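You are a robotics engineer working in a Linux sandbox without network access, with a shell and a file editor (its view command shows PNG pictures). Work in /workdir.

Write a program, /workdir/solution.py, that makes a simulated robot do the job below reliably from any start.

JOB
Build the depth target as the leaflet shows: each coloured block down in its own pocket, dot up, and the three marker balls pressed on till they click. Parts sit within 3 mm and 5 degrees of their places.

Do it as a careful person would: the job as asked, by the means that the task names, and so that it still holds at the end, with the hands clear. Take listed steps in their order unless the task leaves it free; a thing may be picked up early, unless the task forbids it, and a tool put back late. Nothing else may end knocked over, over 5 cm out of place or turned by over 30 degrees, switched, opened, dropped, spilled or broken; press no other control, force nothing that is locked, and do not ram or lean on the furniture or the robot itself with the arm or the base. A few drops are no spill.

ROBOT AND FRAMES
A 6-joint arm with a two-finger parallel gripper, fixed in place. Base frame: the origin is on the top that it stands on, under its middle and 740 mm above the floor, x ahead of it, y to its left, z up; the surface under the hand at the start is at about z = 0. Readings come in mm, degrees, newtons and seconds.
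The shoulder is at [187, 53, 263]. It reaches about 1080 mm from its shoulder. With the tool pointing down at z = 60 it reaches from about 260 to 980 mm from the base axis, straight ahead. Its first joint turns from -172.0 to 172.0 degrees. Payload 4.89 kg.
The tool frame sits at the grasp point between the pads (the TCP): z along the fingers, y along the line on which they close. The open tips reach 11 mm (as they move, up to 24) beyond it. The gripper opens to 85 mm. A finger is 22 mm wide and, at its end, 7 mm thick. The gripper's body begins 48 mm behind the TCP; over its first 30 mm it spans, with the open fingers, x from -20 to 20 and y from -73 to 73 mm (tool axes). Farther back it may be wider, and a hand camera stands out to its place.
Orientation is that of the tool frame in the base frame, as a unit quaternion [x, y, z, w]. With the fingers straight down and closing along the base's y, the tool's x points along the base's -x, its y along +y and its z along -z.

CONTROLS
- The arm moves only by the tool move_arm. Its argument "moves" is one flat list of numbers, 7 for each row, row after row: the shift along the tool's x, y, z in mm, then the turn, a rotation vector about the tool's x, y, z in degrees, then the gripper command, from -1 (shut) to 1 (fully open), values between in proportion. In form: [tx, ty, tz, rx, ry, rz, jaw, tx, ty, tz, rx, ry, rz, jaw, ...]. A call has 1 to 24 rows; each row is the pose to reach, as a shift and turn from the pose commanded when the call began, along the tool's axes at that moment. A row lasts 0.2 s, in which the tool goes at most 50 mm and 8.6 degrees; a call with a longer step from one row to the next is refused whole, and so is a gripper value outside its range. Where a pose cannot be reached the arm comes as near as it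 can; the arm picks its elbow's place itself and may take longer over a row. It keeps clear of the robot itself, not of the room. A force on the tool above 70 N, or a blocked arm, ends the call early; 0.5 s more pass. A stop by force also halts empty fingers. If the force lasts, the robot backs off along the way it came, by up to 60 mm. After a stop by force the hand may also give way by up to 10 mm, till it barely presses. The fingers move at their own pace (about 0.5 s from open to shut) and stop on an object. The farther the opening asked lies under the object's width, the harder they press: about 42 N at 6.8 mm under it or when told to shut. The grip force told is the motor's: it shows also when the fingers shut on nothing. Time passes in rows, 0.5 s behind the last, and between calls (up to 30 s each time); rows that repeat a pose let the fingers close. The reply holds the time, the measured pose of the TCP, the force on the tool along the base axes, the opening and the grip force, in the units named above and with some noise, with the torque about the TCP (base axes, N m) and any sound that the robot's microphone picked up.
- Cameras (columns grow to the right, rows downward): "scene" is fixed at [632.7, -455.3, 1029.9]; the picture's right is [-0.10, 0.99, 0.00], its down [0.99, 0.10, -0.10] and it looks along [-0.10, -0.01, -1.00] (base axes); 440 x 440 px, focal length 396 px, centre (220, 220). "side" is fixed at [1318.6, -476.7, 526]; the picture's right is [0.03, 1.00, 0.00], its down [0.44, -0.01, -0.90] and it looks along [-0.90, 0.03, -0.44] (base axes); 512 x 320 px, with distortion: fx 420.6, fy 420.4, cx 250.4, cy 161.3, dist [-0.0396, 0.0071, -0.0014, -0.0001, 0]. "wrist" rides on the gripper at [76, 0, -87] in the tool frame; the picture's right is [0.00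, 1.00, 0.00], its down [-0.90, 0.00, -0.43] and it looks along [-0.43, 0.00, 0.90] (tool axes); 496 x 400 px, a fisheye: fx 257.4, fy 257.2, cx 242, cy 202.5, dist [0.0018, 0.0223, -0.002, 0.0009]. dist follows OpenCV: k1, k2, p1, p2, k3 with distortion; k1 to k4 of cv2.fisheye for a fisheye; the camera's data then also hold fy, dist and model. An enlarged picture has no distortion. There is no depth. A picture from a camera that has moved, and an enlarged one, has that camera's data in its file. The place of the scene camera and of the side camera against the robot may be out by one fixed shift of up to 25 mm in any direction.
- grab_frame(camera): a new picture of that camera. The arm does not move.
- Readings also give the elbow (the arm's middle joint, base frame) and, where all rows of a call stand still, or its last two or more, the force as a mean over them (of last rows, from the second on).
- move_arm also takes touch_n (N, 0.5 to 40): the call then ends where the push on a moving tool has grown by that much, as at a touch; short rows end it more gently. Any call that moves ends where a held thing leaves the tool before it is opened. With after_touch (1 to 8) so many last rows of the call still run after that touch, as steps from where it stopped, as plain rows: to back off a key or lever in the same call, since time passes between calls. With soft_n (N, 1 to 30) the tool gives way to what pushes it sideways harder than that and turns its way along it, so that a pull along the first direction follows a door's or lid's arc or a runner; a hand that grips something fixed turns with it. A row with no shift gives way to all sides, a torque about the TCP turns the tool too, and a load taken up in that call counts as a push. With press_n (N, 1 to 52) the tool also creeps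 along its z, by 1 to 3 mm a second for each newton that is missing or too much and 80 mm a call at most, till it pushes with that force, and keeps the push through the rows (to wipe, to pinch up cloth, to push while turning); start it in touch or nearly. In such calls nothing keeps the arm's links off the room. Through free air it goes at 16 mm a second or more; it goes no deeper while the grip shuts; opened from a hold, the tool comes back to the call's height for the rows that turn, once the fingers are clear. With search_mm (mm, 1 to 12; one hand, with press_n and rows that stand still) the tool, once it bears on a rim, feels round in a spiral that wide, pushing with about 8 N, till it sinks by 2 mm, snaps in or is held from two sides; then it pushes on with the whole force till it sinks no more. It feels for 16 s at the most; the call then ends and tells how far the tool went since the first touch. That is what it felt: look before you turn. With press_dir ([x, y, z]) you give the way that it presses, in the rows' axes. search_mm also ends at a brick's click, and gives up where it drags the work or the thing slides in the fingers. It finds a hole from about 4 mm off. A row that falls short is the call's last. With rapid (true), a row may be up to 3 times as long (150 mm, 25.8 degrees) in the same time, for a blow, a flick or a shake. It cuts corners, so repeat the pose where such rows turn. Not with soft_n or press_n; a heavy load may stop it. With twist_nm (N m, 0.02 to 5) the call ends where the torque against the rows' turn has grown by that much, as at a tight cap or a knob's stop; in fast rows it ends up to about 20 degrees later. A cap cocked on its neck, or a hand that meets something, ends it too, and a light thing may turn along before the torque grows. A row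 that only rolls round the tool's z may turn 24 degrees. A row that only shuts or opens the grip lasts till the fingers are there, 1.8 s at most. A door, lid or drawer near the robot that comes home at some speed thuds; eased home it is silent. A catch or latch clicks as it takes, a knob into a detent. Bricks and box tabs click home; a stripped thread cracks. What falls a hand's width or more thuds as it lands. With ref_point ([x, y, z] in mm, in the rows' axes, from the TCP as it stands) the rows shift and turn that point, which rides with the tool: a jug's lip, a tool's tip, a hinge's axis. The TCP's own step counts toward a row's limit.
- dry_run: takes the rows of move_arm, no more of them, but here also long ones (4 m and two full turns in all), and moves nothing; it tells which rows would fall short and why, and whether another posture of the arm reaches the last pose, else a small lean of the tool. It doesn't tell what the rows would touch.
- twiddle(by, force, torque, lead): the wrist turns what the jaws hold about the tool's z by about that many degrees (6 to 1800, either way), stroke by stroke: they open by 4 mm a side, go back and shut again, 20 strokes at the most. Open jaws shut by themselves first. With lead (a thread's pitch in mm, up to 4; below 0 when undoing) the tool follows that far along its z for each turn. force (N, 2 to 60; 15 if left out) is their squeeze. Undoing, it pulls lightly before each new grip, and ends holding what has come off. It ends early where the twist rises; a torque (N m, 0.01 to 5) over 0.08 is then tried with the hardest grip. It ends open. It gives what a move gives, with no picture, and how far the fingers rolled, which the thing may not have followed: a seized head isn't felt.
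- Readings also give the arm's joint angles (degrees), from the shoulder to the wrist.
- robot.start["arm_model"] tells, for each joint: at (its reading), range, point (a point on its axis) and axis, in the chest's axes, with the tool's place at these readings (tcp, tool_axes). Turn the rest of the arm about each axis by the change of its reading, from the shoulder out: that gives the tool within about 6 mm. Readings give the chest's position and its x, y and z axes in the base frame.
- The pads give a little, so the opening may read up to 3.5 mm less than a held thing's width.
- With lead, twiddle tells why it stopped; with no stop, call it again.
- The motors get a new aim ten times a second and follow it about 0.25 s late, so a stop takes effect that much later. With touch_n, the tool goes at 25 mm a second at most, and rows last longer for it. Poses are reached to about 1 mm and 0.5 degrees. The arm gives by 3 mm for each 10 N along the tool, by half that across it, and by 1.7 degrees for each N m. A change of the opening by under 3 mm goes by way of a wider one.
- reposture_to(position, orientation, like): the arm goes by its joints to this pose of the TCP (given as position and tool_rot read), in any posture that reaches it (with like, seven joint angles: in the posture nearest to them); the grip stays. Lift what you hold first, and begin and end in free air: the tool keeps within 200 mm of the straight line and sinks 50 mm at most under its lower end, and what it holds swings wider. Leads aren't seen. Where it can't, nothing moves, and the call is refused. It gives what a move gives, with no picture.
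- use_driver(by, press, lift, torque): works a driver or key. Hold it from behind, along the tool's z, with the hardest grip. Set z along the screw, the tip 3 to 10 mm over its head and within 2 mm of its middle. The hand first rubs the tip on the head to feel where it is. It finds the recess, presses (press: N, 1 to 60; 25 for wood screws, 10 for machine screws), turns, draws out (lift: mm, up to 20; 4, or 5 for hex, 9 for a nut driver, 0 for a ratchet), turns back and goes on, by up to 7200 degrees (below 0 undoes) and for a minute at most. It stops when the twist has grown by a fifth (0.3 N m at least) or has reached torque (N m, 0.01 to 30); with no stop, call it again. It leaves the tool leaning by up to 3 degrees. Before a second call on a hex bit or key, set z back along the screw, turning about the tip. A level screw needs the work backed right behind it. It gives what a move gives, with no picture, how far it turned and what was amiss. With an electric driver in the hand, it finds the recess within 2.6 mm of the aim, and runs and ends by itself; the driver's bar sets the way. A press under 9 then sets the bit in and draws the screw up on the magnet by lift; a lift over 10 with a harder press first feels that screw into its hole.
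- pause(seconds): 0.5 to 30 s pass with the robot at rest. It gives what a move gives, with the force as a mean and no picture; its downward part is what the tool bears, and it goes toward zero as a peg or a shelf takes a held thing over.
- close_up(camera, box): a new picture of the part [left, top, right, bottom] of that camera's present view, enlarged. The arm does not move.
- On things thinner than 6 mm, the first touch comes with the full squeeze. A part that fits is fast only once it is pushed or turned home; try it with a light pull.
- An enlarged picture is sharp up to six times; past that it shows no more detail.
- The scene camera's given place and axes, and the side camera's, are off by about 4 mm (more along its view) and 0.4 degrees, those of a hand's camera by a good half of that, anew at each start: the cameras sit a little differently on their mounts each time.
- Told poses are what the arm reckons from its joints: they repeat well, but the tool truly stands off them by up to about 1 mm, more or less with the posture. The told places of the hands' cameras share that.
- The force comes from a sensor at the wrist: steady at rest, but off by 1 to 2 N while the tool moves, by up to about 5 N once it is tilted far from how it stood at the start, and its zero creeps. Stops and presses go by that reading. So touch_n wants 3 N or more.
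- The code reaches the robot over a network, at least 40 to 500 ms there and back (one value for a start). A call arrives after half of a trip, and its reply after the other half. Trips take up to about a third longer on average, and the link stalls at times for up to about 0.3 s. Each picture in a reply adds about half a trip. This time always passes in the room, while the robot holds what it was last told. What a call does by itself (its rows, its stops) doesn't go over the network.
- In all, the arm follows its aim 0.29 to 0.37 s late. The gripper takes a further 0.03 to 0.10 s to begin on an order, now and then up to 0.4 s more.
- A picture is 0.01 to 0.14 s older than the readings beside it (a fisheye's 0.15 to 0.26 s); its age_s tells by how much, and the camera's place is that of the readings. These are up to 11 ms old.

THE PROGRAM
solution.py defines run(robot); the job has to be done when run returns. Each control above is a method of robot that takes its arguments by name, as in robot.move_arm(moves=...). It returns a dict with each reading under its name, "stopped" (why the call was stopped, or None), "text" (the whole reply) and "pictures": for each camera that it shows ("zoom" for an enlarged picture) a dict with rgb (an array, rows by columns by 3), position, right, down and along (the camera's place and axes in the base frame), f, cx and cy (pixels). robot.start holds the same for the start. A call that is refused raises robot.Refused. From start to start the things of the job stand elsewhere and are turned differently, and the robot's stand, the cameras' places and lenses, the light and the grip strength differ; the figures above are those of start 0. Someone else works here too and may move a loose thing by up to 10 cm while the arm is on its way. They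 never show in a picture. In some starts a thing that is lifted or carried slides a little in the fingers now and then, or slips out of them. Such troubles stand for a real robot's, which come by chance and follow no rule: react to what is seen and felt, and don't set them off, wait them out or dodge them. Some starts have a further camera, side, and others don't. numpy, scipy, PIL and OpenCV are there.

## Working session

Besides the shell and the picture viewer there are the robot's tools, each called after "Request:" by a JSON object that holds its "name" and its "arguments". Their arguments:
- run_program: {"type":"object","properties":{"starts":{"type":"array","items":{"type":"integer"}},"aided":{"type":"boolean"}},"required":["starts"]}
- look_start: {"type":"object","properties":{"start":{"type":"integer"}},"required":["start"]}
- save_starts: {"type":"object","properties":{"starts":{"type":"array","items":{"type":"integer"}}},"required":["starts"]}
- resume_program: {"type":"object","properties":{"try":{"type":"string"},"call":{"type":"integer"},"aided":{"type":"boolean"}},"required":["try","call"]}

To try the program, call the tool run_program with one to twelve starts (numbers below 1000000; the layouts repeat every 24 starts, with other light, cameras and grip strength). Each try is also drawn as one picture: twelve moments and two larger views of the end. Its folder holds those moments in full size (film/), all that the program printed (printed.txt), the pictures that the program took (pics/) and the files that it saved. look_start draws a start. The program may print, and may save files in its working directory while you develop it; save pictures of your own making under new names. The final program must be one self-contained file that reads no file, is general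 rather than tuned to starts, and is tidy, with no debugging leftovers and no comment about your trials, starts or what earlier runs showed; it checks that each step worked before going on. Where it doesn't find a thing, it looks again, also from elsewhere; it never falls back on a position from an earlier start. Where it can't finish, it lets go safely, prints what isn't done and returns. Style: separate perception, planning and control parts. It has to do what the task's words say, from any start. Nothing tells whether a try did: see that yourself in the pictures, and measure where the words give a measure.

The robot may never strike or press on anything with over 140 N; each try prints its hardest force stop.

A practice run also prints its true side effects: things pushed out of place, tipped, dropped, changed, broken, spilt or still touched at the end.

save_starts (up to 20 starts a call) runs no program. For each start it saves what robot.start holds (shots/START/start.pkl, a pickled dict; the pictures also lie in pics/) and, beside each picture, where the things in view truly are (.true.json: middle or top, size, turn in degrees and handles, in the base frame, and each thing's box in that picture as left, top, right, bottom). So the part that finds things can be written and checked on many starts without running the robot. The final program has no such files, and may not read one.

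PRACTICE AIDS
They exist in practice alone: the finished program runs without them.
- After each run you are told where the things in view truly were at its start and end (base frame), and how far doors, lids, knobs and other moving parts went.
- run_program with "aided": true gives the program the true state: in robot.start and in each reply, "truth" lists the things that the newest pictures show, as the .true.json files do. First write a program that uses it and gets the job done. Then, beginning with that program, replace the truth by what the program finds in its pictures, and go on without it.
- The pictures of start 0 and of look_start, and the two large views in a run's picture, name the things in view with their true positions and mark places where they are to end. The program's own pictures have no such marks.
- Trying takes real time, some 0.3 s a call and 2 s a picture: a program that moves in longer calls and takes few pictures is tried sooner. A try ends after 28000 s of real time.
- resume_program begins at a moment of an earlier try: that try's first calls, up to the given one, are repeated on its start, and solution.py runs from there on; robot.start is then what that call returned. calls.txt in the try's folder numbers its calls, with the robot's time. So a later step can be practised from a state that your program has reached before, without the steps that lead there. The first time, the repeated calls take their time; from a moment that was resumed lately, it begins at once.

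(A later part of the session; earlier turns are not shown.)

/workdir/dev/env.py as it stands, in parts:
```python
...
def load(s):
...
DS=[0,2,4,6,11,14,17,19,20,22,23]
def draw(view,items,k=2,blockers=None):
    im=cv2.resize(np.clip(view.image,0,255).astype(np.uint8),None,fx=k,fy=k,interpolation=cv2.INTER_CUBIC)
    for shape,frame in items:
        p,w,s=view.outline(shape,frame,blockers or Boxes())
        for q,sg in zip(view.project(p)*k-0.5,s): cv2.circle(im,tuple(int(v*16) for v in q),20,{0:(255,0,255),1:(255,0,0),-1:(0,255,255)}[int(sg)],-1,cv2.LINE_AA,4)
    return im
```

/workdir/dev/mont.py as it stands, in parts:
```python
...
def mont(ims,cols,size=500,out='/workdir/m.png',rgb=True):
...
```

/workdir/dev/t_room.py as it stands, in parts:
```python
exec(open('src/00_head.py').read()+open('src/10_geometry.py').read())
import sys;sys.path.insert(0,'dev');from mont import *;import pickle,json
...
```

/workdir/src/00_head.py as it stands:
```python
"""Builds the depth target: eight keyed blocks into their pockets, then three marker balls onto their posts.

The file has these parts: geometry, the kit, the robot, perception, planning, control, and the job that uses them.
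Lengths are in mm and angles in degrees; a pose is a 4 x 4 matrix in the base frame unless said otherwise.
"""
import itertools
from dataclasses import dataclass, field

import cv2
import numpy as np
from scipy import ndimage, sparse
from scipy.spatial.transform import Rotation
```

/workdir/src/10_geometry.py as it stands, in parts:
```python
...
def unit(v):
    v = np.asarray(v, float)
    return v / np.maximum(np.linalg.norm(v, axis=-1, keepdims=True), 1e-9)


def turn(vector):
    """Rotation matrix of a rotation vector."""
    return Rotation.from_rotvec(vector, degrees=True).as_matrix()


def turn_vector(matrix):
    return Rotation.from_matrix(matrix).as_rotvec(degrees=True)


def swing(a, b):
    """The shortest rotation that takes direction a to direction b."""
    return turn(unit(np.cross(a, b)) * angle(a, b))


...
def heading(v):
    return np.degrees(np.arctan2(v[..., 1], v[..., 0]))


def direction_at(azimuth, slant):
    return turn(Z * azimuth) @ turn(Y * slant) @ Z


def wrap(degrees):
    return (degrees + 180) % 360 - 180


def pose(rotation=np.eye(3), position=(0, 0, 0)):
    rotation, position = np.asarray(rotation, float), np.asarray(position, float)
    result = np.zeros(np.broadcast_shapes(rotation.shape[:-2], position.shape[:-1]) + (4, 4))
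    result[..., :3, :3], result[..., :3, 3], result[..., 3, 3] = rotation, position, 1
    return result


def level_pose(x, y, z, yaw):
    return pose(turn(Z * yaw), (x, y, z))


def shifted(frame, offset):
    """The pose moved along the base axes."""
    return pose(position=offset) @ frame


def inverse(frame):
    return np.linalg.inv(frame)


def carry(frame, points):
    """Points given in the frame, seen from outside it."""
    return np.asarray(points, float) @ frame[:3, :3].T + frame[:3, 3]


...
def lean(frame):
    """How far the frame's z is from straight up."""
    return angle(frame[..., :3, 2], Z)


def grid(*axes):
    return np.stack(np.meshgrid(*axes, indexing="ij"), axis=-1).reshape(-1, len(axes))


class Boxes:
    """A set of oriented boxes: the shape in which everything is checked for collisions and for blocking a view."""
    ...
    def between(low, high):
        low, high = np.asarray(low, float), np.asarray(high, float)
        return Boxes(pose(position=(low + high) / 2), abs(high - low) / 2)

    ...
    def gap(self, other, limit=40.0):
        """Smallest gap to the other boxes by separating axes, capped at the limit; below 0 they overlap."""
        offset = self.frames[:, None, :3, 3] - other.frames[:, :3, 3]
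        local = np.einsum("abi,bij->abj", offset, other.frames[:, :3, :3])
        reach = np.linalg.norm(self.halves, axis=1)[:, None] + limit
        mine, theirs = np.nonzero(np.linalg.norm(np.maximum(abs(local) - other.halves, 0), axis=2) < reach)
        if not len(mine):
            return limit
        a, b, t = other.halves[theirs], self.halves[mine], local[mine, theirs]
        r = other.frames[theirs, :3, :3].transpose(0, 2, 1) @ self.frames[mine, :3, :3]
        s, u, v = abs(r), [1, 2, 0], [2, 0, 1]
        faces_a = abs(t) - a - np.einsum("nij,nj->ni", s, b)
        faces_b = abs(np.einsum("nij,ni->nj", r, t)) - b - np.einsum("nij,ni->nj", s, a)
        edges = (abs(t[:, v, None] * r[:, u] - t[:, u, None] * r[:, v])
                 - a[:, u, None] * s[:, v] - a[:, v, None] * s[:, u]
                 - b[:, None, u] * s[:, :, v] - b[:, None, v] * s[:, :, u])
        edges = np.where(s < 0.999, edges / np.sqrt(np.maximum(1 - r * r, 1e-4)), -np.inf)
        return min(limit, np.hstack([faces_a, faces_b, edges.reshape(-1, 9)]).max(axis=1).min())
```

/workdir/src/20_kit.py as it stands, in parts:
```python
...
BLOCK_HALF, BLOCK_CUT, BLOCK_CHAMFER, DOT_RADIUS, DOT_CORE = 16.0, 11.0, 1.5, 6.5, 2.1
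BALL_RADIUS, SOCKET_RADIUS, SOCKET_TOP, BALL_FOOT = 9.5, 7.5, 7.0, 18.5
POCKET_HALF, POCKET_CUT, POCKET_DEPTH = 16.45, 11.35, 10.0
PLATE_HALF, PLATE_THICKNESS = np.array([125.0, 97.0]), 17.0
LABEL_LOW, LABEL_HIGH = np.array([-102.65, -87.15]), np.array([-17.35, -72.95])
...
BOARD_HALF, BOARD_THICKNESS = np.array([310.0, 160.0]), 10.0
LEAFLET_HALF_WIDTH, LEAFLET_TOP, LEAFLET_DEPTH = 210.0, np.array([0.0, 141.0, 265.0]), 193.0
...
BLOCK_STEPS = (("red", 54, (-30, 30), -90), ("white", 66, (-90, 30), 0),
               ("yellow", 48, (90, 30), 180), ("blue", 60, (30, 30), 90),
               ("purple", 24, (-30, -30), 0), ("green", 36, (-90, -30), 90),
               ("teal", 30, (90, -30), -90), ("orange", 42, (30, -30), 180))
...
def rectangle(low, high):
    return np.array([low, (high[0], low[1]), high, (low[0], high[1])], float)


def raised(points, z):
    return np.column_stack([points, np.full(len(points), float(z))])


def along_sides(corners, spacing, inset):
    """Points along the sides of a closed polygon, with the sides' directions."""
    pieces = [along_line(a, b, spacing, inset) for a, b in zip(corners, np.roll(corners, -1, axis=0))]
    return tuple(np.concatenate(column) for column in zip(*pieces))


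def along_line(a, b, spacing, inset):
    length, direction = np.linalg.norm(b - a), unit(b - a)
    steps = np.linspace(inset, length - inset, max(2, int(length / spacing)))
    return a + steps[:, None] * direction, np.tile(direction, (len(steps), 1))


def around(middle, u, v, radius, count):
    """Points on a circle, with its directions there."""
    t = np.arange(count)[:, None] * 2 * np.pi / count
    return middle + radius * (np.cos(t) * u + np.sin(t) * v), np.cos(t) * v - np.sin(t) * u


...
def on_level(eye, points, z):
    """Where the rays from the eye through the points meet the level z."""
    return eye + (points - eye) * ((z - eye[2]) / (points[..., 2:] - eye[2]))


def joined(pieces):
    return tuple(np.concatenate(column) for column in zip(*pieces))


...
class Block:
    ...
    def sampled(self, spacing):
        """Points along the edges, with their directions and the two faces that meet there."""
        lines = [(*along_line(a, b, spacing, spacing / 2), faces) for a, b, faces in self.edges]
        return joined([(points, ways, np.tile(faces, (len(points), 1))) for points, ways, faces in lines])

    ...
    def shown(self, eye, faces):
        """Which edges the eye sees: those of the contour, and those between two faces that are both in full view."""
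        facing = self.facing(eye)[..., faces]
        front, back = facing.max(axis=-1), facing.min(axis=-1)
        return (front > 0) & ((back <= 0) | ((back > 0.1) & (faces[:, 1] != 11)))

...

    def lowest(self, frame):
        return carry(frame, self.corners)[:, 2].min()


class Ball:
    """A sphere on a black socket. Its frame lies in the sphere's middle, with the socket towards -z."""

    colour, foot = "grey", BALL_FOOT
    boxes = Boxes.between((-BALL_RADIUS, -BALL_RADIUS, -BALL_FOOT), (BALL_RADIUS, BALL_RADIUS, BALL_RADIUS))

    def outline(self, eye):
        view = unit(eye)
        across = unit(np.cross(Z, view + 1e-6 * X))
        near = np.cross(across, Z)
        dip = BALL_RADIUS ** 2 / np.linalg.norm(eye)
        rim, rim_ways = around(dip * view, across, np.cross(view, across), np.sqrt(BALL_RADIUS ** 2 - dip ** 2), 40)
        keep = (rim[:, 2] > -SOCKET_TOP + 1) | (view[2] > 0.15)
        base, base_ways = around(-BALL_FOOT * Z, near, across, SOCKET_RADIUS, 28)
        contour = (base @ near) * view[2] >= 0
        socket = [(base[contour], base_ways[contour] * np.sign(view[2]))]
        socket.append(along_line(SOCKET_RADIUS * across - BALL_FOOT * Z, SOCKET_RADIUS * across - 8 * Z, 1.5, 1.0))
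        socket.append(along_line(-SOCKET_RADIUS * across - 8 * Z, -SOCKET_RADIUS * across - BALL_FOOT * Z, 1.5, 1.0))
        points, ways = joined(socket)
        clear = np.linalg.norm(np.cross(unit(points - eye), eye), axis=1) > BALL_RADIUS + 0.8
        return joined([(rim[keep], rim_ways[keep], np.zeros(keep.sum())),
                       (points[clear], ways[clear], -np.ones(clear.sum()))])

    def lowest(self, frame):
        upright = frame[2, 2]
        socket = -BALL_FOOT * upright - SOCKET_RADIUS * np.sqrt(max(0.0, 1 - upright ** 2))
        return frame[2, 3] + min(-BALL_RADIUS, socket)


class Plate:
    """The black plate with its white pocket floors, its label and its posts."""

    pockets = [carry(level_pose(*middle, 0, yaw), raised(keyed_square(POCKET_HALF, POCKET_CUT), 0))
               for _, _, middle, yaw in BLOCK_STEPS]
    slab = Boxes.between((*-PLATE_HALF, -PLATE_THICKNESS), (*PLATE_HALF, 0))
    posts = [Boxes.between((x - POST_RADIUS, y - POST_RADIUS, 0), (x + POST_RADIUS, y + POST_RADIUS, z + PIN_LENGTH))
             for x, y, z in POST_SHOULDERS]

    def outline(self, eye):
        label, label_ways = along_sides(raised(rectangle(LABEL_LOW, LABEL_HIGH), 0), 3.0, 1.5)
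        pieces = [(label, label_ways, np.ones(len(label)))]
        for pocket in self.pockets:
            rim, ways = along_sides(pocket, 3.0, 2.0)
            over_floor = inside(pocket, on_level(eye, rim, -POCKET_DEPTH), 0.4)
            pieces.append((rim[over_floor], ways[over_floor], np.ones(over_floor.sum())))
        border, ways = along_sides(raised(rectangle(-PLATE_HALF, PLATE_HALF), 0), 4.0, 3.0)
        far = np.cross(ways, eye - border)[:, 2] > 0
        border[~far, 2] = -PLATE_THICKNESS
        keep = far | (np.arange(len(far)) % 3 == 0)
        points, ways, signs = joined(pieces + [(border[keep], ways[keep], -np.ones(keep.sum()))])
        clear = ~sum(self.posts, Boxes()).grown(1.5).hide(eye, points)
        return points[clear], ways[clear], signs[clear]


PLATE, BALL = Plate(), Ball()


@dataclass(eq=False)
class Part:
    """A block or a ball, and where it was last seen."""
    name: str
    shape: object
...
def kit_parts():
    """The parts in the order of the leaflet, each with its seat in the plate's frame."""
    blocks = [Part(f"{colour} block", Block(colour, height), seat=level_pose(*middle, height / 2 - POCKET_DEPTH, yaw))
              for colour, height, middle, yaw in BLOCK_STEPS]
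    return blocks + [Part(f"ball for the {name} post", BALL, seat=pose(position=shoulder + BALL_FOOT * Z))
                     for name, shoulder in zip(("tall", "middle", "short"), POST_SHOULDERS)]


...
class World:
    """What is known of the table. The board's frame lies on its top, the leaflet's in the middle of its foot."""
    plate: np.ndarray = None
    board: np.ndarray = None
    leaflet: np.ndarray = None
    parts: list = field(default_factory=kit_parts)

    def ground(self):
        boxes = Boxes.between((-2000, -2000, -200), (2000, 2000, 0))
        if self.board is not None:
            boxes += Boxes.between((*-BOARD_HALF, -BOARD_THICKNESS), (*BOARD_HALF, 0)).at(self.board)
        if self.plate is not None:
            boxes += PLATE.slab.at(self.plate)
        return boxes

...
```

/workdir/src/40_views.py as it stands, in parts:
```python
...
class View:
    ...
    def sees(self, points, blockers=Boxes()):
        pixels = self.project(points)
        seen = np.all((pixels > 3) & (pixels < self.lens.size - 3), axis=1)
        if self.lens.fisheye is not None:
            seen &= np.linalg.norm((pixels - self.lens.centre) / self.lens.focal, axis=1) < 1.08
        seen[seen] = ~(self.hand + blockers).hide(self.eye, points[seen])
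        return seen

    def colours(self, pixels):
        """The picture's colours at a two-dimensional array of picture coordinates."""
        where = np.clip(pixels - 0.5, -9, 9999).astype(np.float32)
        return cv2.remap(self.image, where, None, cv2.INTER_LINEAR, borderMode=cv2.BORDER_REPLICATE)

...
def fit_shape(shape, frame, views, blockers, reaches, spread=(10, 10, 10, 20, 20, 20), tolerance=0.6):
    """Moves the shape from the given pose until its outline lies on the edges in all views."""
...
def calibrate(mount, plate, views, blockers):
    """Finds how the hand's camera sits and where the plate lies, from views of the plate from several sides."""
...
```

View /workdir/m.png

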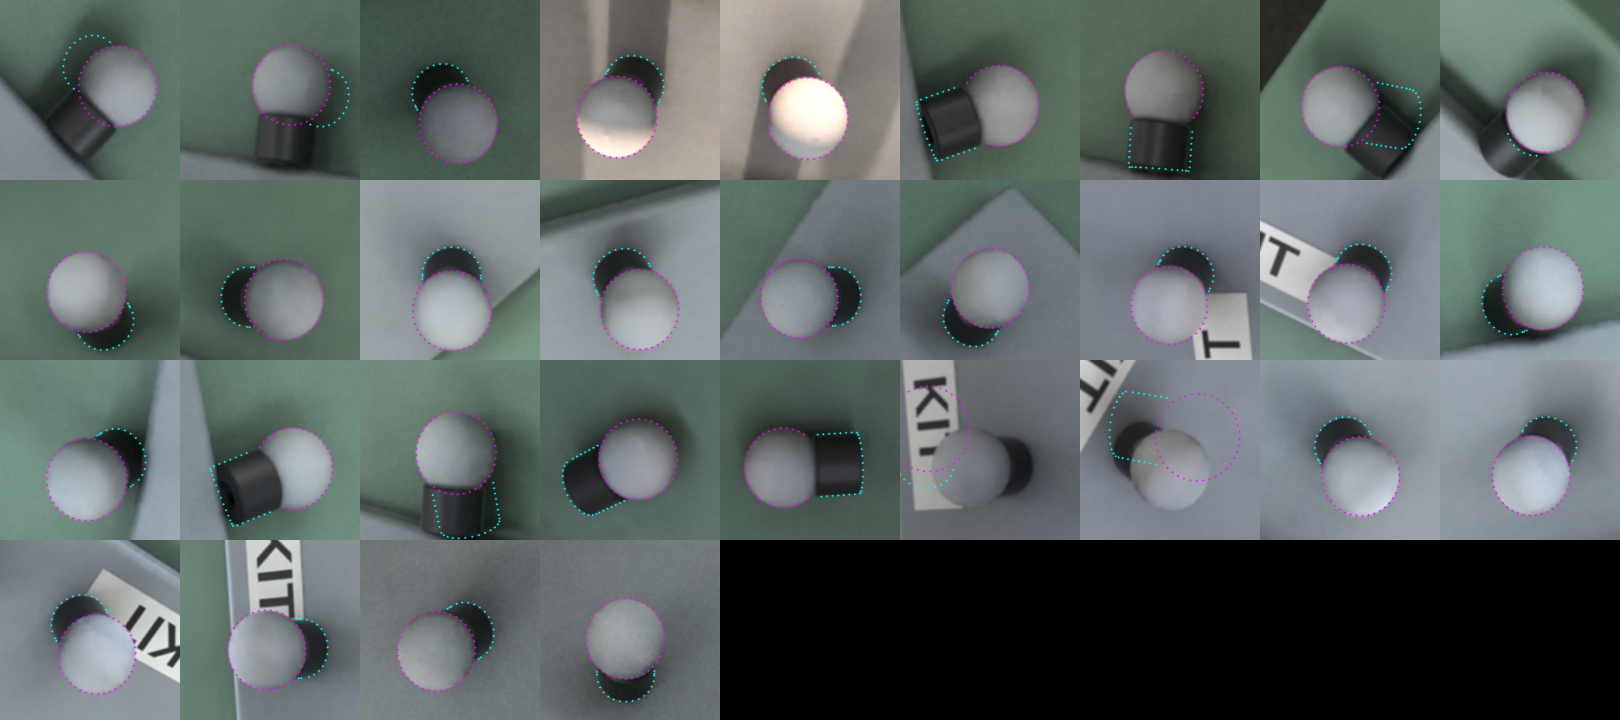

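```bash
cd /workdir && python - <<'E'
s=open('src/20_kit.py').read()
a=s.index('class Ball:'); b=s.index('class Plate:')
s=s[:a]+'''class Ball:
    """A sphere on a black socket. Its frame lies in the sphere's middle, with the socket towards -z."""

    colour, foot = "grey", BALL_FOOT
    boxes = Boxes.between((-BALL_RADIUS, -BALL_RADIUS, -BALL_FOOT), (BALL_RADIUS, BALL_RADIUS, BALL_RADIUS))
    corners = np.vstack([BALL_RADIUS * axis_directions(200), around(-BALL_FOOT * Z, X, Y, SOCKET_RADIUS, 24)[0]])

    def outline(self, eye):
        view = unit(eye)
        across = unit(np.cross(Z, view + 1e-6 * X))
        near = np.cross(across, Z)
        dip = BALL_RADIUS ** 2 / np.linalg.norm(eye)
        rim, rim_ways = around(dip * view, across, np.cross(view, across), np.sqrt(BALL_RADIUS ** 2 - dip ** 2), 40)
        at_socket = on_level(eye, rim, -SOCKET_TOP) if view[2] < 0 else rim
        keep = (rim[:, 2] > -SOCKET_TOP) & ((view[2] >= 0) | (np.hypot(*at_socket.T[:2]) > SOCKET_RADIUS))
        base, base_ways = around(-BALL_FOOT * Z, near, across, SOCKET_RADIUS, 28)
        contour = (base @ near) * view[2] >= 0
        points, ways = joined([(base[contour], base_ways[contour] * np.sign(view[2])),
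                               along_line(*(SOCKET_RADIUS * across - np.outer((BALL_FOOT, SOCKET_TOP), Z)), 1.5, 1.0),
                               along_line(*(-SOCKET_RADIUS * across - np.outer((SOCKET_TOP, BALL_FOOT), Z)), 1.5, 1.0)])
        clear = (np.linalg.norm(np.cross(unit(points - eye), eye), axis=1) > BALL_RADIUS + 0.8) | (view[2] < 0)
        radius = np.sqrt(BALL_RADIUS ** 2 - SOCKET_TOP ** 2) if view[2] > 0 else SOCKET_RADIUS
        neck, neck_ways = around(-SOCKET_TOP * Z, near, across, radius, 24)
        front = (neck @ view > dip) if view[2] > 0 else (neck @ near > 4)
        return joined([(rim[keep], rim_ways[keep], np.zeros(keep.sum())),
                       (neck[front], neck_ways[front], np.ones(front.sum())),
                       (points[clear], ways[clear], -np.ones(clear.sum()))])


'''+s[b:]
s=s.replace('''
    def lowest(self, frame):
        return carry(frame, self.corners)[:, 2].min()
''','')
s=s.replace('''PLATE, BALL = Plate(), Ball()
''','''PLATE, BALL = Plate(), Ball()


def lowest(shape, frame):
    """Height of the lowest point of a block or a ball."""
    return frame[..., 2, 3] + (frame[..., 2, :3] @ shape.corners.T).min(axis=-1)
''')
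s=s.replace("9.5, 7.5, 7.0, 18.5","9.5, 7.5, 7.5, 18.5")
open('src/20_kit.py','w').write(s)
s=open('src/10_geometry.py').read()
s=s.replace("def wrap(",'''def axis_directions(count):
    """Directions spread evenly over the sphere."""
    height = 1 - (2 * np.arange(count) + 1) / count
    return spins(np.arange(count) * 137.508) @ X * np.sqrt(1 - height ** 2)[:, None] + np.outer(height, Z)


def wrap(''')
s=s.replace("def turn_vector(",'''def spins(degrees):
    """Rotations about z."""
    return turn(np.outer(degrees, Z))


def turn_vector(''')
open('src/10_geometry.py','w').write(s)
E
cat > src/44_blocks.py <<'E'


# ======================================================================================================================
# Perception: the pose of a block or a ball
# ======================================================================================================================

PATCH_HALF, WAY_BINS = 70, 8
SHIFTS = np.arange(-20, 21, 2)
OFFSETS = grid(np.arange(-16, 17, 2), np.arange(-16, 17, 2), np.arange(-16, 17, 2))
END_FOR_END = pose(turn(unit(X + Y) * 180))

# Turned end for end a block looks much the same, so only orientations with the dot's end up or level are tried.
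BLOCK_ROTATIONS = np.concatenate(
    [swing(Z, axis) @ spins(np.arange(0, 360, 12)) for axis in axis_directions(260) if axis[2] > 0]
    + [spins(np.arange(0, 360, 6))]
    + [spin @ turn(Y * 90) @ spins(np.arange(0, 360, 45)) for spin in spins(np.arange(0, 180, 4))])
BALL_ROTATIONS = np.array([swing(Z, axis) for axis in (Z, *axis_directions(150), *spins(range(0, 360, 10))
                                                       @ direction_at(0, 84))])


class Patch:
    """What a view shows around a point, redrawn square to the line of sight at one pixel a mm."""

    def __init__(self, view, middle):
        self.sight, self.distance = unit(middle - view.eye), np.linalg.norm(middle - view.eye)
        right = unit(np.cross(view.frame[:3, 1], self.sight))
        self.axes = np.array([right, np.cross(self.sight, right), self.sight])
        steps = np.arange(-PATCH_HALF, PATCH_HALF, 0.5) - 0.25
        pixels = view.project(middle + grid(steps, steps)[:, ::-1] @ self.axes[:2]).reshape(len(steps), -1, 2)
        self.image = cv2.resize(view.colours(pixels), None, fx=0.5, fy=0.5, interpolation=cv2.INTER_AREA)

    def project(self, offsets):
        local = offsets @ self.axes.T
        return local[..., :2] * (self.distance / (self.distance + local[..., 2:]))

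    def edge_maps(self):
        """For each direction of an edge, how near each pixel is to a clear edge of that direction."""
        down, right = np.gradient(self.image, axis=(0, 1))
        turns = np.arange(WAY_BINS) * np.pi / WAY_BINS
        across = np.array([np.linalg.norm(down * np.cos(t) - right * np.sin(t), axis=2) for t in turns])
        contrast = across.max(axis=0) / (self.image.sum(axis=2) / 1.7 + 60)
        ridge = np.maximum(contrast - cv2.blur(contrast, (3, 3)), 0)
        clarity = ridge ** 2 / (ridge ** 2 + 0.005 ** 2) * (across / (across.max(axis=0) + 1e-6)) ** 10
        clarity = np.array([cv2.GaussianBlur(layer, (0, 0), 0.6) for layer in clarity.astype(np.float32)])
        return np.max([share * ndimage.maximum_filter(clarity, (1, size, size))
                       for size, share in ((1, 1.0), (3, 0.85), (5, 0.5), (7, 0.2))], axis=0)

    def outlines(self, shape, rotations):
        """The shape's outlines at all orientations: which orientation each point belongs to, points and directions."""
        eyes = -self.distance * self.sight @ rotations
        if shape is BALL:
            pieces = [shape.outline(eye)[:2] for eye in eyes]
            which, points, ways = joined([(np.full(len(piece[0]), k), *piece) for k, piece in enumerate(pieces)])
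        else:
            points, ways, faces = shape.sampled(6.0)
            which, index = np.nonzero(shape.shown(eyes, faces))
            points, ways = points[index], ways[index]
        return which, *(np.einsum("nij,nj->ni", rotations[which], v) for v in (points, ways))

    def scores(self, shape, rotations):
        """How well the outline lies on edges, for each orientation (columns) at each of the OFFSETS (rows)."""
        which, points, ways = self.outlines(shape, rotations)
        ways = ways @ self.axes[:2].T
        weights = np.linalg.norm(ways, axis=1)
        weights /= np.bincount(which, weights)[which] ** 0.75
        windows = np.lib.stride_tricks.sliding_window_view(self.edge_maps(), (np.ptp(SHIFTS) + 1,) * 2, axis=(1, 2))
        corner = np.rint(self.project(points)).astype(int) + PATCH_HALF + SHIFTS[0]
        bins = np.rint(heading(ways) * WAY_BINS / 180).astype(int) % WAY_BINS
        cells = np.ravel_multi_index((bins, corner[:, 1], corner[:, 0]), windows.shape[:3], mode="clip")
        cells, columns = np.unique(cells, return_inverse=True)
        under = windows[..., ::2, ::2][np.unravel_index(cells, windows.shape[:3])].reshape(len(cells), -1)
        by_shift = sparse.csr_matrix((weights.astype(np.float32), (which, columns))) @ under
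        right, down = (np.maximum(1 - abs(v[:, None] - SHIFTS) / 2, 0) for v in self.project(OFFSETS).T)
        blend = (down[:, :, None] * right[:, None, :]).reshape(len(OFFSETS), -1)
        return sparse.csr_matrix(blend.astype(np.float32)) @ by_shift.T


def likely_poses(shape, middle, views, count):
    """Distinct poses near the point at which the shape's outline lies on edges and nothing of it is under the table."""
    rotations = BALL_ROTATIONS if shape is BALL else BLOCK_ROTATIONS
    scores = sum(Patch(view, middle).scores(shape, rotations) for view in views)
    scores[lowest(shape, pose(rotations, middle)) + OFFSETS[:, 2:] < -3] = 0
    places, scores = scores.argmax(axis=0), scores.max(axis=0)
    for _ in range(count):
        best = scores.argmax()
        yield pose(rotations[best], middle + OFFSETS[places[best]])
        alike = np.einsum("rij,ij->r", rotations, rotations[best]) > 1 + 2 * np.cos(np.radians(17))
        scores[alike & (np.linalg.norm(OFFSETS[places] - OFFSETS[places[best]], axis=1) < 5)] = -1


def best_fit(fits):
    return max(fits, key=lambda fit: fit.support)


def dot_vote(block, frame, views, blockers):
    """Above 0 where the views show that the dot is at the frame's +z, below 0 at its -z; 0 where no end is in view."""
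    spots = np.vstack([around(0 * Z, X, Y, radius, 8)[0] for radius in (0.5, (DOT_RADIUS + DOT_CORE) / 2)])
    vote = 0.0
    for view, end in itertools.product(views, (1, -1)):
        points = carry(frame, spots + end * block.foot * Z)
        facing = unit(view.eye - points[0]) @ frame[:3, 2] * end
        if facing > 0.25 and view.sees(points, blockers).all():
            core, ring = view.colours(view.project(points).reshape(2, -1, 2)).min(axis=2).mean(axis=1) + 5
            vote += facing * (end if core > 1.4 * ring else -end)
    return vote


def search_pose(shape, middle, views, blockers):
    """The pose of a block or a ball that lies in any way near the given point."""
    fits = [fit_shape(shape, frame, views, blockers, (2.5, 2, 1.5, 1, 1) if shape is BALL else (4, 3, 2, 1.5, 1))
            for frame in likely_poses(shape, middle, views, 10)]
    best = max(fits, key=lambda fit: fit.support + 0.05 * min(0, lowest(shape, fit.frame) + 2.5))
    if shape is BALL:
        return best
    vote = dot_vote(shape, best.frame, views, blockers)
    ends = [end for end, sense in ((best.frame, 1), (best.frame @ END_FOR_END, -1)) if sense * vote >= 0]
    return best_fit(fit_shape(shape, end @ pose(spin), views, blockers, (2, 1.5, 1, 1))
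                    for end in ends for spin in spins((0, 90, 180, 270)))
E
cat > dev/t_blk.py <<'E'
exec(open('dev/env.py').read())
shapes={p.name:p.shape for p in kit_parts()}; rng=np.random.default_rng(int(sys.argv[1])); ims=[]; res=[]; T=[]; S=[]
for s in DS:
    d=load(s); calibrate(d['mount'],d['plate'],d['by']('plate'),Boxes())
    for (name,*c),(t,views) in d['parts'].items():
        t0=time.time(); guess=np.array(c)+rng.uniform(-9,9,3); ball='ball' in name
        sh=BALL if ball else shapes[name]; f=search_pose(sh,guess+4*Z*ball,views,Boxes()); mid=carry(f.frame,-4.5*Z*ball); T.append(time.time()-t0)
        bad=abs(lean(f.frame)-t['tilt'])>3 or np.linalg.norm(mid-c)>2.8 or f.support<0.75
        if ball and (t['tilt'] or bad): ims+=[draw(v,[(sh,f.frame)],2)[330:-330,330:-330] for v in views]
        elif bad: ims+=[draw(v,[(sh,f.frame)],1)[60:-60,60:-60] for v in views]
        if bad or (ball and t['tilt']): print('BAD' if bad else '   ',s,name[:6],len(views),'tilt',t['tilt'],'lean %.1f'%lean(f.frame),mid-c,'low %.1f'%lowest(sh,f.frame),'sup %.2f'%(f.support))
        res.append(mid-c); S.append(f.support)
print(np.mean(res,0),np.std(res,0),np.mean(T),np.sort(S)[:8])
mont(ims,8,200)
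E
python dev/t_blk.py 0; python dev/t_blk.py 1
```

```text
BAD 0 marker 2 tilt 83 lean 86.2 [-0.45  0.14 -1.  ] low -1.1 sup 0.73
BAD 2 marker 1 tilt 0 lean 0.3 [ 1.27 -1.08 -4.02] low -4.1 sup 0.91
    4 marker 2 tilt 84 lean 83.5 [-0.15 -0.56 -0.59] low -0.6 sup 0.88
    6 marker 2 tilt 83 lean 82.4 [ 0.66 -1.26 -0.48] low -0.7 sup 0.80
    17 marker 2 tilt 89 lean 87.2 [-0.6  -1.46 -0.45] low -0.7 sup 0.84
    19 marker 2 tilt 83 lean 82.9 [ 0.03  0.36 -1.03] low -1.2 sup 0.92
[-0.07 -0.17 -0.76] [0.45 0.84 0.56] 0.4797872633769594 [0.73 0.77 0.8  0.82 0.82 0.84 0.85 0.86]
BAD 0 marker 2 tilt 83 lean 85.8 [-0.41  0.12 -1.01] low -1.1 sup 0.74
BAD 2 marker 1 tilt 0 lean 0.2 [ 1.16 -1.02 -3.8 ] low -3.8 sup 0.92
    4 marker 2 tilt 84 lean 83.5 [-0.15 -0.56 -0.58] low -0.6 sup 0.88
    6 marker 2 tilt 83 lean 80.3 [ 0.68 -1.33 -0.64] low -1.4 sup 0.80
    17 marker 2 tilt 89 lean 87.3 [-0.61 -1.46 -0.45] low -0.7 sup 0.83
    19 marker 2 tilt 83 lean 82.3 [ 0.08  0.35 -1.08] low -1.4 sup 0.92
[-0.08 -0.17 -0.76] [0.44 0.84 0.54] 0.46239318518803035 [0.74 0.77 0.8  0.82 0.82 0.83 0.85 0.86]
```

```bash
cd /workdir && python - <<'E'
s=open('src/44_blocks.py').read()
a=s.index('    def edge_maps(self):'); b=s.index('    def outlines(')
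s=s[:a]+s[b:]
s=s.replace("windows = np.lib.stride_tricks.sliding_window_view(self.edge_maps(), (np.ptp(SHIFTS) + 1,) * 2, axis=(1, 2))","windows = sliding_window_view(edge_maps(self.image), (np.ptp(SHIFTS) + 1,) * 2, axis=(1, 2))")
s=s.replace("bins = np.rint(heading(ways) * WAY_BINS / 180).astype(int) % WAY_BINS\n        cells = np.ravel_multi_index((bins,","cells = np.ravel_multi_index((way_bins(ways),")
s=s.replace('''class Patch:''','''def way_bins(ways):
    return np.rint(heading(ways) * WAY_BINS / 180).astype(int) % WAY_BINS


def edge_maps(image):
    """For each direction of an edge, how near each pixel is to a clear edge of that direction."""
    down, right = np.gradient(image, axis=(0, 1))
    ways = spins(np.arange(WAY_BINS) * 180 / WAY_BINS)[:, :2, 0].astype(np.float32)
    across = np.array([np.linalg.norm(down * cos - right * sin, axis=2) for cos, sin in ways])
    strongest = across.max(axis=0) + 1e-6
    contrast = strongest / (image.sum(axis=2) / 1.7 + 60)
    ridge = np.maximum(contrast - cv2.blur(contrast, (3, 3)), 0)
    clarity = ridge ** 2 / (ridge ** 2 + 0.005 ** 2)
    layers = [cv2.GaussianBlur(clarity * (layer / strongest) ** 10, (0, 0), 0.6) for layer in across]
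    return np.array([np.max([share * cv2.dilate(layer, np.ones((size, size))) for size, share in EDGE_HALO], axis=0)
                     for layer in layers])


class Patch:''')
s=s.replace("PATCH_HALF, WAY_BINS = 70, 8\n","PATCH_HALF, WAY_BINS = 70, 8\nEDGE_HALO = ((1, 1.0), (3, 0.85), (5, 0.5), (7, 0.2))\n")
open('src/44_blocks.py','w').write(s)
s=open('src/00_head.py').read()
s=s.replace("from scipy import ndimage","from numpy.lib.stride_tricks import sliding_window_view\nfrom scipy import ndimage"); open('src/00_head.py','w').write(s)
E
cat > dev/t_col.py <<'E'
exec(open('dev/env.py').read())
shapes={p.name:p.shape for p in kit_parts()}
def chroma(c):
    l=np.log(c+10); return np.stack([l[...,0]-(l[...,1]+l[...,2])/2,(l[...,1]-l[...,2])*0.866],-1)
for s in DS:
    d=load(s); calibrate(d['mount'],d['plate'],d['by']('plate'),Boxes()); tr=d['truth']; V=d['by']('survey')
    def col(P):
        out=[v.colours(v.project(P[v.sees(P)])[None])[0] for v in V if v.sees(P).any()]; return np.concatenate(out)
    B=level_pose(*tr['target kit board']['centre'][:2],10,tr['target kit board']['yaw'])
    board=np.median(chroma(col(carry(B,raised(grid(range(-290,290,20),range(-140,140,20)),0)))),0)
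    table=np.median(chroma(col(carry(B,raised(grid(range(-290,290,20),range(170,220,10)),-10)))),0)-board
    o='%2d board %s table %3d %.2f |'%(s,board,heading(table),np.linalg.norm(table))
    for n in 'red orange yellow green teal blue purple white'.split():
        c=np.median(chroma(col(np.array(tr[n+' block']['centre'])+grid([-9,0,9],[-9,0,9],[-6,6]))),0)-board
        o+=' %s %4d %.2f'%(n[0],heading(c),np.linalg.norm(c))
    print(o)
L=[]
for s in range(24):
    T=json.load(open(glob.glob('shots/%d/pics/*scene.true.json'%s)[0])); T=T if isinstance(T,list) else T.get('things',T)
    tr={t['name']:t for t in T}
    if 'target kit board' not in tr: continue
    B=level_pose(*tr['target kit board']['centre'][:2],10,tr['target kit board']['yaw'])
    P=np.array([carry(inverse(B),t['centre']) for t in T if 'block' in t['name'] or 'ball' in t['name']]); L.append(P)
    print(s,tr['target kit board']['centre'][:2],tr['target kit board']['yaw'],carry(inverse(B),tr['target plate']['centre'])[:2] if 'target plate' in tr else None,end='; ')
L=np.vstack(L); print(L.min(0),L.max(0))
E
python dev/t_col.py
```

```text
 0 board [-0.08 -0.04] table 117 0.14 | r    3 1.03 o   32 1.12 y   50 1.19 g  130 0.51 t  179 0.82 b -141 0.67 p  -77 0.53 w   34 0.09
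 2 board [-0.09 -0.06] table 115 0.14 | r    4 1.06 o   31 1.09 y   52 1.49 g  129 0.52 t  179 0.87 b -141 0.68 p  -76 0.52 w   36 0.10
 4 board [0.05 0.03] table 119 0.13 | r    1 1.03 o   33 1.07 y   51 1.16 g  133 0.54 t  179 0.93 b -145 0.79 p  -71 0.56 w   36 0.07
 6 board [-0.07 -0.02] table 119 0.14 | r    3 0.99 o   33 1.15 y   50 1.20 g  130 0.50 t  179 0.84 b -141 0.66 p  -77 0.50 w   33 0.09
11 board [-0.11 -0.05] table 115 0.14 | r    3 0.97 o   33 1.19 y   50 1.23 g  130 0.51 t  179 0.83 b -141 0.66 p  -76 0.50 w   39 0.12
14 board [-0.07 -0.05] table 114 0.14 | r    3 0.97 o   31 1.10 y   51 1.36 g  130 0.51 t  179 0.82 b -142 0.69 p  -77 0.48 w   36 0.10
17 board [-0.1  -0.04] table 122 0.11 | r    3 0.97 o   33 1.10 y   52 1.16 g  129 0.52 t  179 0.81 b -142 0.65 p  -76 0.54 w   34 0.09
19 board [-0.09 -0.07] table 112 0.14 | r    3 1.03 o   31 1.12 y   51 1.29 g  130 0.51 t  179 0.88 b -141 0.65 p  -75 0.48 w   37 0.11
20 board [-0.08 -0.04] table 113 0.14 | r    2 1.00 o   33 1.13 y   51 1.19 g  129 0.48 t -179 0.88 b -142 0.73 p  -76 0.48 w   35 0.09
22 board [-0.11 -0.07] table 121 0.14 | r    3 1.02 o   31 1.13 y   50 1.19 g  130 0.51 t  179 0.82 b -142 0.70 p  -76 0.47 w   31 0.20
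23 board [-0.08 -0.03] table 114 0.14 | r    3 1.03 o   31 1.12 y   50 1.25 g  130 0.49 t  179 0.91 b -142 0.66 p  -76 0.49 w   36 0.11
0 [465.0, -532.0] 137.0 [ 9.92 61.21]; 1 [735.0, -26.0] -179.0 [-22.    57.39]; 2 [548.0, -399.0] 135.0 [-0.71 40.31]; 3 [670.0, -45.0] -180.0 [ 0. 40.]; 5 [719.0, -45.0] -180.0 [ 0. 40.]; 7 [719.0, -95.0] -180.0 [ 0. 40.]; 8 [570.0, 205.0] -180.0 [ 0. 40.]; 10 [620.0, -45.0] 180.0 [18. 74.]; 12 [477.0, -470.0] 135.0 [ 0.  39.6]; 14 [694.0, -124.0] -177.0 [-8.11 55.5 ]; 15 [769.0, -94.0] -180.0 [ 0. 40.]; 16 [481.0, -466.0] 134.0 [ 0.   40.31]; 19 [769.0, -94.0] -180.0 [ 0. 40.]; 20 [719.0, -95.0] -180.0 [ 0. 40.]; 23 [720.0, -45.0] -180.0 [-45.  27.]; [-373.35 -217.16   -1.  ] [365. 234.  33.]
```

```bash
cd /workdir && cat > src/46_survey.py <<'E'


# ======================================================================================================================
# Perception: finding things on the table
# ======================================================================================================================

# Hue and strength of each colour, measured against the grey of the board.
COLOURS = {"red": (3, 1.0), "orange": (32, 1.1), "yellow": (51, 1.2), "green": (130, 0.5), "teal": (179, 0.85),
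           "blue": (-142, 0.68), "purple": (-76, 0.5), "white": (35, 0.1), "grey": (35, 0.05), "table": (117, 0.14)}


def chroma(colours):
    red, green, blue = np.moveaxis(np.log(colours + 10), -1, 0)
    return np.stack([red - (green + blue) / 2, 0.866 * (green - blue)], axis=-1)


def colour_parts(colours, name, grey):
    """The part of each colour along the named one, as a share of that, and the part across it."""
    hue, strength = COLOURS[name]
    along, across = np.moveaxis((chroma(colours) - chroma(grey)) @ turn(Z * hue)[:2, :2], -1, 0)
    return along / strength, across


def likeness(colours, name, grey):
    """From 0 to 1, how much each colour looks like the named one."""
    along, across = colour_parts(colours, name, grey)
    if COLOURS[name][1] < 0.2:
        return np.exp(-(across / 0.09) ** 2 - (np.maximum(abs(along * COLOURS[name][1]) - 0.3, 0) / 0.1) ** 2)
    return np.clip((along - 0.45) / 0.3, 0, 1) * np.exp(-(across / (0.07 + 0.1 * abs(along))) ** 2)


def greenness(colours, grey):
    return np.clip(colour_parts(colours, "table", grey)[0], 0, 1)


def colours_at(views, points, blockers=Boxes()):
    """The colours of the points in all views that see them."""
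    pixels = [view.project(points[view.sees(points, blockers)]) for view in views]
    return np.concatenate([np.zeros((0, 3))] + [view.colours(p[None])[0] for view, p in zip(views, pixels) if len(p)])


def board_grey(plate, views):
    """The board's colour: that of the plate's less green surroundings."""
    rings = [along_sides(rectangle(-PLATE_HALF - out, PLATE_HALF + out), 10, 0)[0] for out in (30, 45, 60)]
    colours = colours_at(views, carry(plate, raised(np.vstack(rings), -PLATE_THICKNESS)))
    green = colour_parts(colours, "table", np.ones(3))[0]
    return np.median(colours[green <= np.quantile(green, 0.5)], axis=0)


class Chart:
    """A grid of points in a level plane, on which the pictures of several views are merged."""

    def __init__(self, frame, half, step):
        self.frame, self.step = frame, step
        xs, ys = (np.arange(-size, size, step) for size in half)
        self.points = carry(frame, raised(grid(ys, xs)[:, ::-1], 0)).reshape(len(ys), len(xs), 3)

    def merged(self, views, measure, blockers=Boxes()):
        """The mean, over the views that see a point, of what the measure makes of their pictures; 0 elsewhere."""
        total, count = np.zeros((2, *self.points.shape[:2]), np.float32)
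        stride = max(1, int(6 / self.step))
        coarse = self.points[stride // 2::stride, stride // 2::stride]
        for view in views:
            seen = view.sees(coarse.reshape(-1, 3), blockers).reshape(coarse.shape[:2]).astype(np.uint8)
            seen = cv2.resize(seen, total.shape[::-1], interpolation=cv2.INTER_NEAREST)
            left, top, width, height = cv2.boundingRect(seen)
            if min(width, height) > 10:
                window = np.s_[top:top + height, left:left + width]
                total[window] += seen[window] * measure(view.colours(view.project(self.points[window])))
                count += seen
        return total / np.maximum(count, 1)

    def peaks(self, values, apart):
        """Rows and columns of the values' peaks, the highest first."""
        size = 2 * int(apart / self.step) + 1
        rows, columns = np.nonzero((values == cv2.dilate(values, np.ones((size, size)))) & (values > 0.02))
        order = np.argsort(-values[rows, columns])
        return list(zip(rows[order], columns[order]))

    def placements(self, values, high, low, yaws):
        """Scores and poses, the best first, of a pattern whose marks lie on high and on low values."""
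        marks = np.vstack([high, low]) / self.step
        weights = np.concatenate([np.full(len(high), 1 / len(high)), np.full(len(low), -1 / len(low))])
        radius, scores = int(np.linalg.norm(marks, axis=1).max()) + 2, []
        for spin in spins(yaws):
            kernel = np.zeros((2 * radius + 1,) * 2, np.float32)
            np.add.at(kernel, tuple(np.rint(marks @ spin[:2, :2].T + radius).astype(int).T[::-1]), weights)
            scores.append(cv2.filter2D(values, -1, kernel, borderType=cv2.BORDER_CONSTANT))
        best, which = np.max(scores, axis=0), np.argmax(scores, axis=0)
        return [(best[at], pose(self.frame[:3, :3] @ turn(Z * yaws[which[at]]), self.points[at]))
                for at in self.peaks(best, 30)]


def find_plate(views, near, blockers=Boxes()):
    """The plate, found by its pattern of bright pockets and label on black."""
    def contrast(image):
        brightness = np.log(image.mean(axis=2) + 10)
        return cv2.GaussianBlur(np.clip(brightness - cv2.blur(brightness, (25, 25)), -0.5, 0.5), (0, 0), 0.8)

    chart = Chart(level_pose(*near[:2], BOARD_THICKNESS + PLATE_THICKNESS, 0), (750, 750), 4.0)
    floors = (np.array([step[2] for step in BLOCK_STEPS])[:, None] + grid([-7, 7], [-7, 7])).reshape(-1, 2)
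    label = grid(np.linspace(LABEL_LOW[0] + 5, LABEL_HIGH[0] - 5, 14), [(LABEL_LOW[1] + LABEL_HIGH[1]) / 2])
    surround, border = (along_sides(rectangle(-PLATE_HALF - out, PLATE_HALF + out), 30, 10)[0] for out in (14, -5))
    body = np.vstack([grid([-60, 0, 60], range(-60, 61, 15)), grid([-90, -30, 30, 90], [-60, 0, 60]), -label, border])
    options = chart.placements(chart.merged(views, contrast, blockers), np.vstack([floors, label, surround]), body,
                               np.arange(0, 360, 4.0))
    fits = [fit_shape(PLATE, frame @ pose(spin), views, blockers, (8, 6, 4, 3, 2), (20, 20, 20, 0.2, 0.2, 20), 1.5)
            for _, frame in options[:3] for spin in spins((0, 180))]
    return best_fit(fits) if fits else None


def find_board(plate, views, grey):
    """The board under the plate, found as a grey rectangle on the green table; its +y side is left open."""
    chart = Chart(level_pose(*plate[:2, 3], BOARD_THICKNESS, 0), (600, 600), 3.0)
    values = chart.merged(views, lambda image: greenness(image, grey) - 0.5)
    outer, inner = (np.vstack([along_sides(rectangle(-BOARD_HALF - out, BOARD_HALF + out), 6, 0)[0] for out in outs])
                    for outs in ((2, 5, 9), (-2, -5, -9)))
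    yaws, found = np.arange(0, 180, 3.0), None
    for _ in range(2):
        options = [frame for _, frame in chart.placements(values, outer, inner, yaws)
                   if np.all(abs(carry(inverse(frame), plate[:3, 3])[:2]) < BOARD_HALF)]
        if options:
            found, yaws = options[0], heading(options[0][:3, 0]) + np.arange(-2, 2.1, 0.5)
    return found


def find_leaflet(board, views, grey):
    """The leaflet, found as a bright band that begins on the table beside one of the board's long sides."""
    def paper(image):
        return (1 - greenness(image, grey)) * (image.mean(axis=2) > 0.55 * grey.mean()) - 0.5

    options, along = [], np.linspace(-LEAFLET_HALF_WIDTH, LEAFLET_HALF_WIDTH, 100)
    for yaw in (0, 180):
        middle = board @ level_pose(0, 0, -BOARD_THICKNESS, yaw) @ pose(position=(BOARD_HALF[1] + 110) * Y)
        chart = Chart(middle, (450, 100), 2.0)
        options += chart.placements(chart.merged(views, paper), grid(along, (2, 5, 10, 20, 30)),
                                    grid(along, (-2, -5, -10)), np.arange(-12, 12.1, 0.75))[:1]
    score, frame = max(options, key=lambda option: option[0], default=(0, None))
    return frame if score > 0.3 else None


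def evidence(image, shape, grey, step):
    """How much each pixel of a chart looks like the middle of this block or ball."""
    if shape is BALL:
        points, ways = around(0 * Z, X, Y, BALL_RADIUS * 1.05 / step, 48)
        maps = edge_maps(image)
        return np.mean([np.roll(maps[way], -np.rint(point[1::-1]).astype(int), axis=(0, 1))
                        for point, way in zip(points, way_bins(ways))], axis=0) ** 2
    alike = likeness(image, shape.colour, grey).astype(np.float32)
    if shape.colour == "white":
        brightness = np.log(image.min(axis=2) + 10)
        small, large = (ndimage.grey_opening(brightness, int(size / step)) for size in (18, 60))
        alike *= np.clip(2.5 * (small - large), 0, 1)
    return cv2.GaussianBlur(alike, (0, 0), 9 / step)


def candidates(shape, views, world, blockers):
    """Places where a block or a ball may lie, the most likely first."""
    chart = Chart(shifted(world.board, 14 * Z), BOARD_HALF + (330, 190), 1.25 if shape is BALL else 2.0)
    values = chart.merged(views, lambda image: evidence(image, shape, world.grey, chart.step), blockers)
    on_plate = np.all(abs(carry(inverse(world.plate), chart.points)[..., :2]) < PLATE_HALF, axis=-1)
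    values[on_plate] *= 0.5
    return [chart.points[at] for at in chart.peaks(values, 12 if shape is BALL else 25)]


def colour_share(shape, frame, views, blockers, grey):
    """How much of a part at this pose has the part's colour; for a ball, with its socket darker than its sphere."""
    if shape is BALL:
        colours = colours_at(views, frame[:3, 3] + grid(*[(-3, 3)] * 3), blockers)
        return likeness(colours, shape.colour, grey).mean() if len(colours) else 0.0
    core = grid((-11, -8, 8), (-11, -8, 8), np.linspace(4 - shape.foot, shape.foot - 4, 5))
    colours = colours_at(views, carry(frame, core), blockers)
    return likeness(colours, shape.colour, grey).mean() if len(colours) else 0.0


def recognise(shape, middle, views, world, blockers):
    """The pose of a block or a ball near the point; its support is cut where the colour is wrong."""
    views = [view for view in views if view.sees(middle + grid((-8, 8), (-8, 8), [0]), blockers).sum() > 1]
    if not views:
        return Fit(pose(position=middle), 0.0, 0)
    fit = search_pose(shape, middle, views, blockers)
    fit.support *= min(1.0, colour_share(shape, fit.frame, views, blockers, world.grey) / 0.4)
    return fit
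E
python - <<'E'
s=open('/workdir/src/20_kit.py').read()
s=s.replace("    leaflet: np.ndarray = None\n","    leaflet: np.ndarray = None\n    grey: np.ndarray = None\n"); open('/workdir/src/20_kit.py','w').write(s)
E
cat > dev/t_scene.py <<'E'
exec(open('dev/env.py').read())
def err(f,t,off=0):
    if f is None: return 'NONE'
    if t is None: return '?'
    T=level_pose(*t['centre'][:2],0,t['yaw'])@pose(position=(0,off,0)); return '%s %.1f'%(carry(inverse(T),f[:3,3]).round(),wrap(2*(heading(f[:3,0])-t['yaw']))/2 if 'board' in t['name'] else wrap(heading(f[:3,0])-t['yaw']))
def go(name,views,tr,near):
    t0=time.time(); p=find_plate(views,near); t1=time.time(); g=board_grey(p.frame,views); b=find_board(p.frame,views,g); l=find_leaflet(b,views,g)
    print(name,'%.1f %.1f'%(t1-t0,time.time()-t1),'plate %.2f'%p.support,err(p.frame,tr.get('target plate')),'board',err(b,tr.get('target kit board')),'leaf',err(l,tr.get('leaflet'),-96.5))
for s in DS:
    d=load(s); v=d['by']('scene'); go('%d scene'%s,v,d['truth'],v[0].eye)
    calibrate(d['mount'],d['plate'],d['by']('plate'),Boxes()); go('   wrist',d['by']('survey')+d['by']('wide'),d['truth'],d['plate'][:3,3]+50)
E
python dev/t_scene.py
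```

```text
0 scene 0.6 0.8 plate 0.97 [-10.  10.  15.] 0.1 board [  7. -13.  10.] -0.5 leaf [  8. -16.   0.] -0.2
   wrist 2.1 1.2 plate 0.91 [-0.  1. 26.] 0.1 board [ 1. -1. 10.] 0.0 leaf [-2.  1.  0.] -0.5
2 scene 0.5 0.8 plate 0.96 [ 7. -0. 17.] 0.1 board [ 6. -2. 10.] 0.0 leaf [ 5. -3.  0.] -0.5
   wrist 2.2 1.3 plate 0.92 [ 1. -0. 27.] -0.0 board [ 2. -0. 10.] 0.0 leaf [-5.  2.  0.] -0.5
4 scene 0.6 0.8 plate 0.97 [10. -6. 16.] 0.4 board [10. -8. 10.] 0.5 leaf [ 10. -10.   0.] -0.2
   wrist 2.2 1.2 plate 0.95 [-1.  1. 27.] 0.2 board [ 2. -0. 10.] 0.5 leaf [0. 3. 0.] -0.2
6 scene 0.6 0.8 plate 0.96 [ 9. -1. 17.] -0.0 board [ 9. -3. 10.] 0.0 leaf [ 8. -7.  0.] 0.2
   wrist 2.2 1.3 plate 0.88 [-1.  1. 27.] -0.0 board [-1.  3. 10.] 0.0 leaf [3. 4. 0.] 0.2
11 scene 0.6 0.8 plate 0.98 [-5. -3. 14.] -0.3 board [-4. -7. 10.] 0.0 leaf [-7. -6.  0.] -0.2
   wrist 2.2 1.3 plate 0.91 [ 0. -1. 27.] -0.3 board [ 1. -0. 10.] 0.0 leaf [-7.  0.  0.] 0.5
14 scene 0.6 0.8 plate 0.96 [ 9.  2. 24.] 0.3 board [-2.  7. 10.] -0.5 leaf [-0.  6.  0.] -0.5
   wrist 2.1 1.2 plate 0.96 [-1.  0. 27.] 0.1 board [ 1. -3. 10.] -0.5 leaf [-3. -0.  0.] -0.5
17 scene 0.5 0.8 plate 0.98 [ 9.  9. 22.] -0.3 board [  8. -11.  10.] 0.0 leaf [  6. -10.   0.] -0.5
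   wrist 2.1 1.3 plate 0.94 [-2. -2. 28.] -0.3 board [-0.  3. 10.] 0.0 leaf [1. 4. 0.] 0.2
19 scene 0.6 0.9 plate 0.97 [ 12. -12.  21.] -0.0 board [ 12. -14.  10.] 0.5 leaf [ 11. -14.   0.] 0.5
   wrist 2.2 1.3 plate 0.86 [-0. -0. 26.] 0.1 board [-0.  1. 10.] 0.5 leaf [-0.  1.  0.] -0.2
20 scene 0.6 0.8 plate 0.96 [ -0. -20.  16.] 0.3 board [ -3. -22.  10.] 0.5 leaf [ -2. -26.   0.] -0.2
   wrist 2.2 1.3 plate 0.97 [ 1. -0. 27.] 0.1 board [ 1.  1. 10.] 0.5 leaf [-2.  0.  0.] -0.2
22 scene 0.6 0.8 plate 0.97 [-22.  -6.  28.] -0.1 board [22.  9. 10.] -0.5 leaf [28.  8.  0.] 0.2
   wrist 2.3 1.3 plate 0.97 [-0.  0. 27.] -0.1 board [ 1. -1. 10.] -0.5 leaf [8. 1. 0.] 0.2
23 scene 0.6 0.8 plate 0.98 [-2.  6. 26.] -0.0 board [ 2. -6. 10.] 0.5 leaf [-3. -5.  0.] -0.5
   wrist 2.3 1.4 plate 0.92 [ 0.  0. 27.] -0.1 board [-0. -0. 10.] 0.5 leaf [328. 109.   0.] -0.5
```

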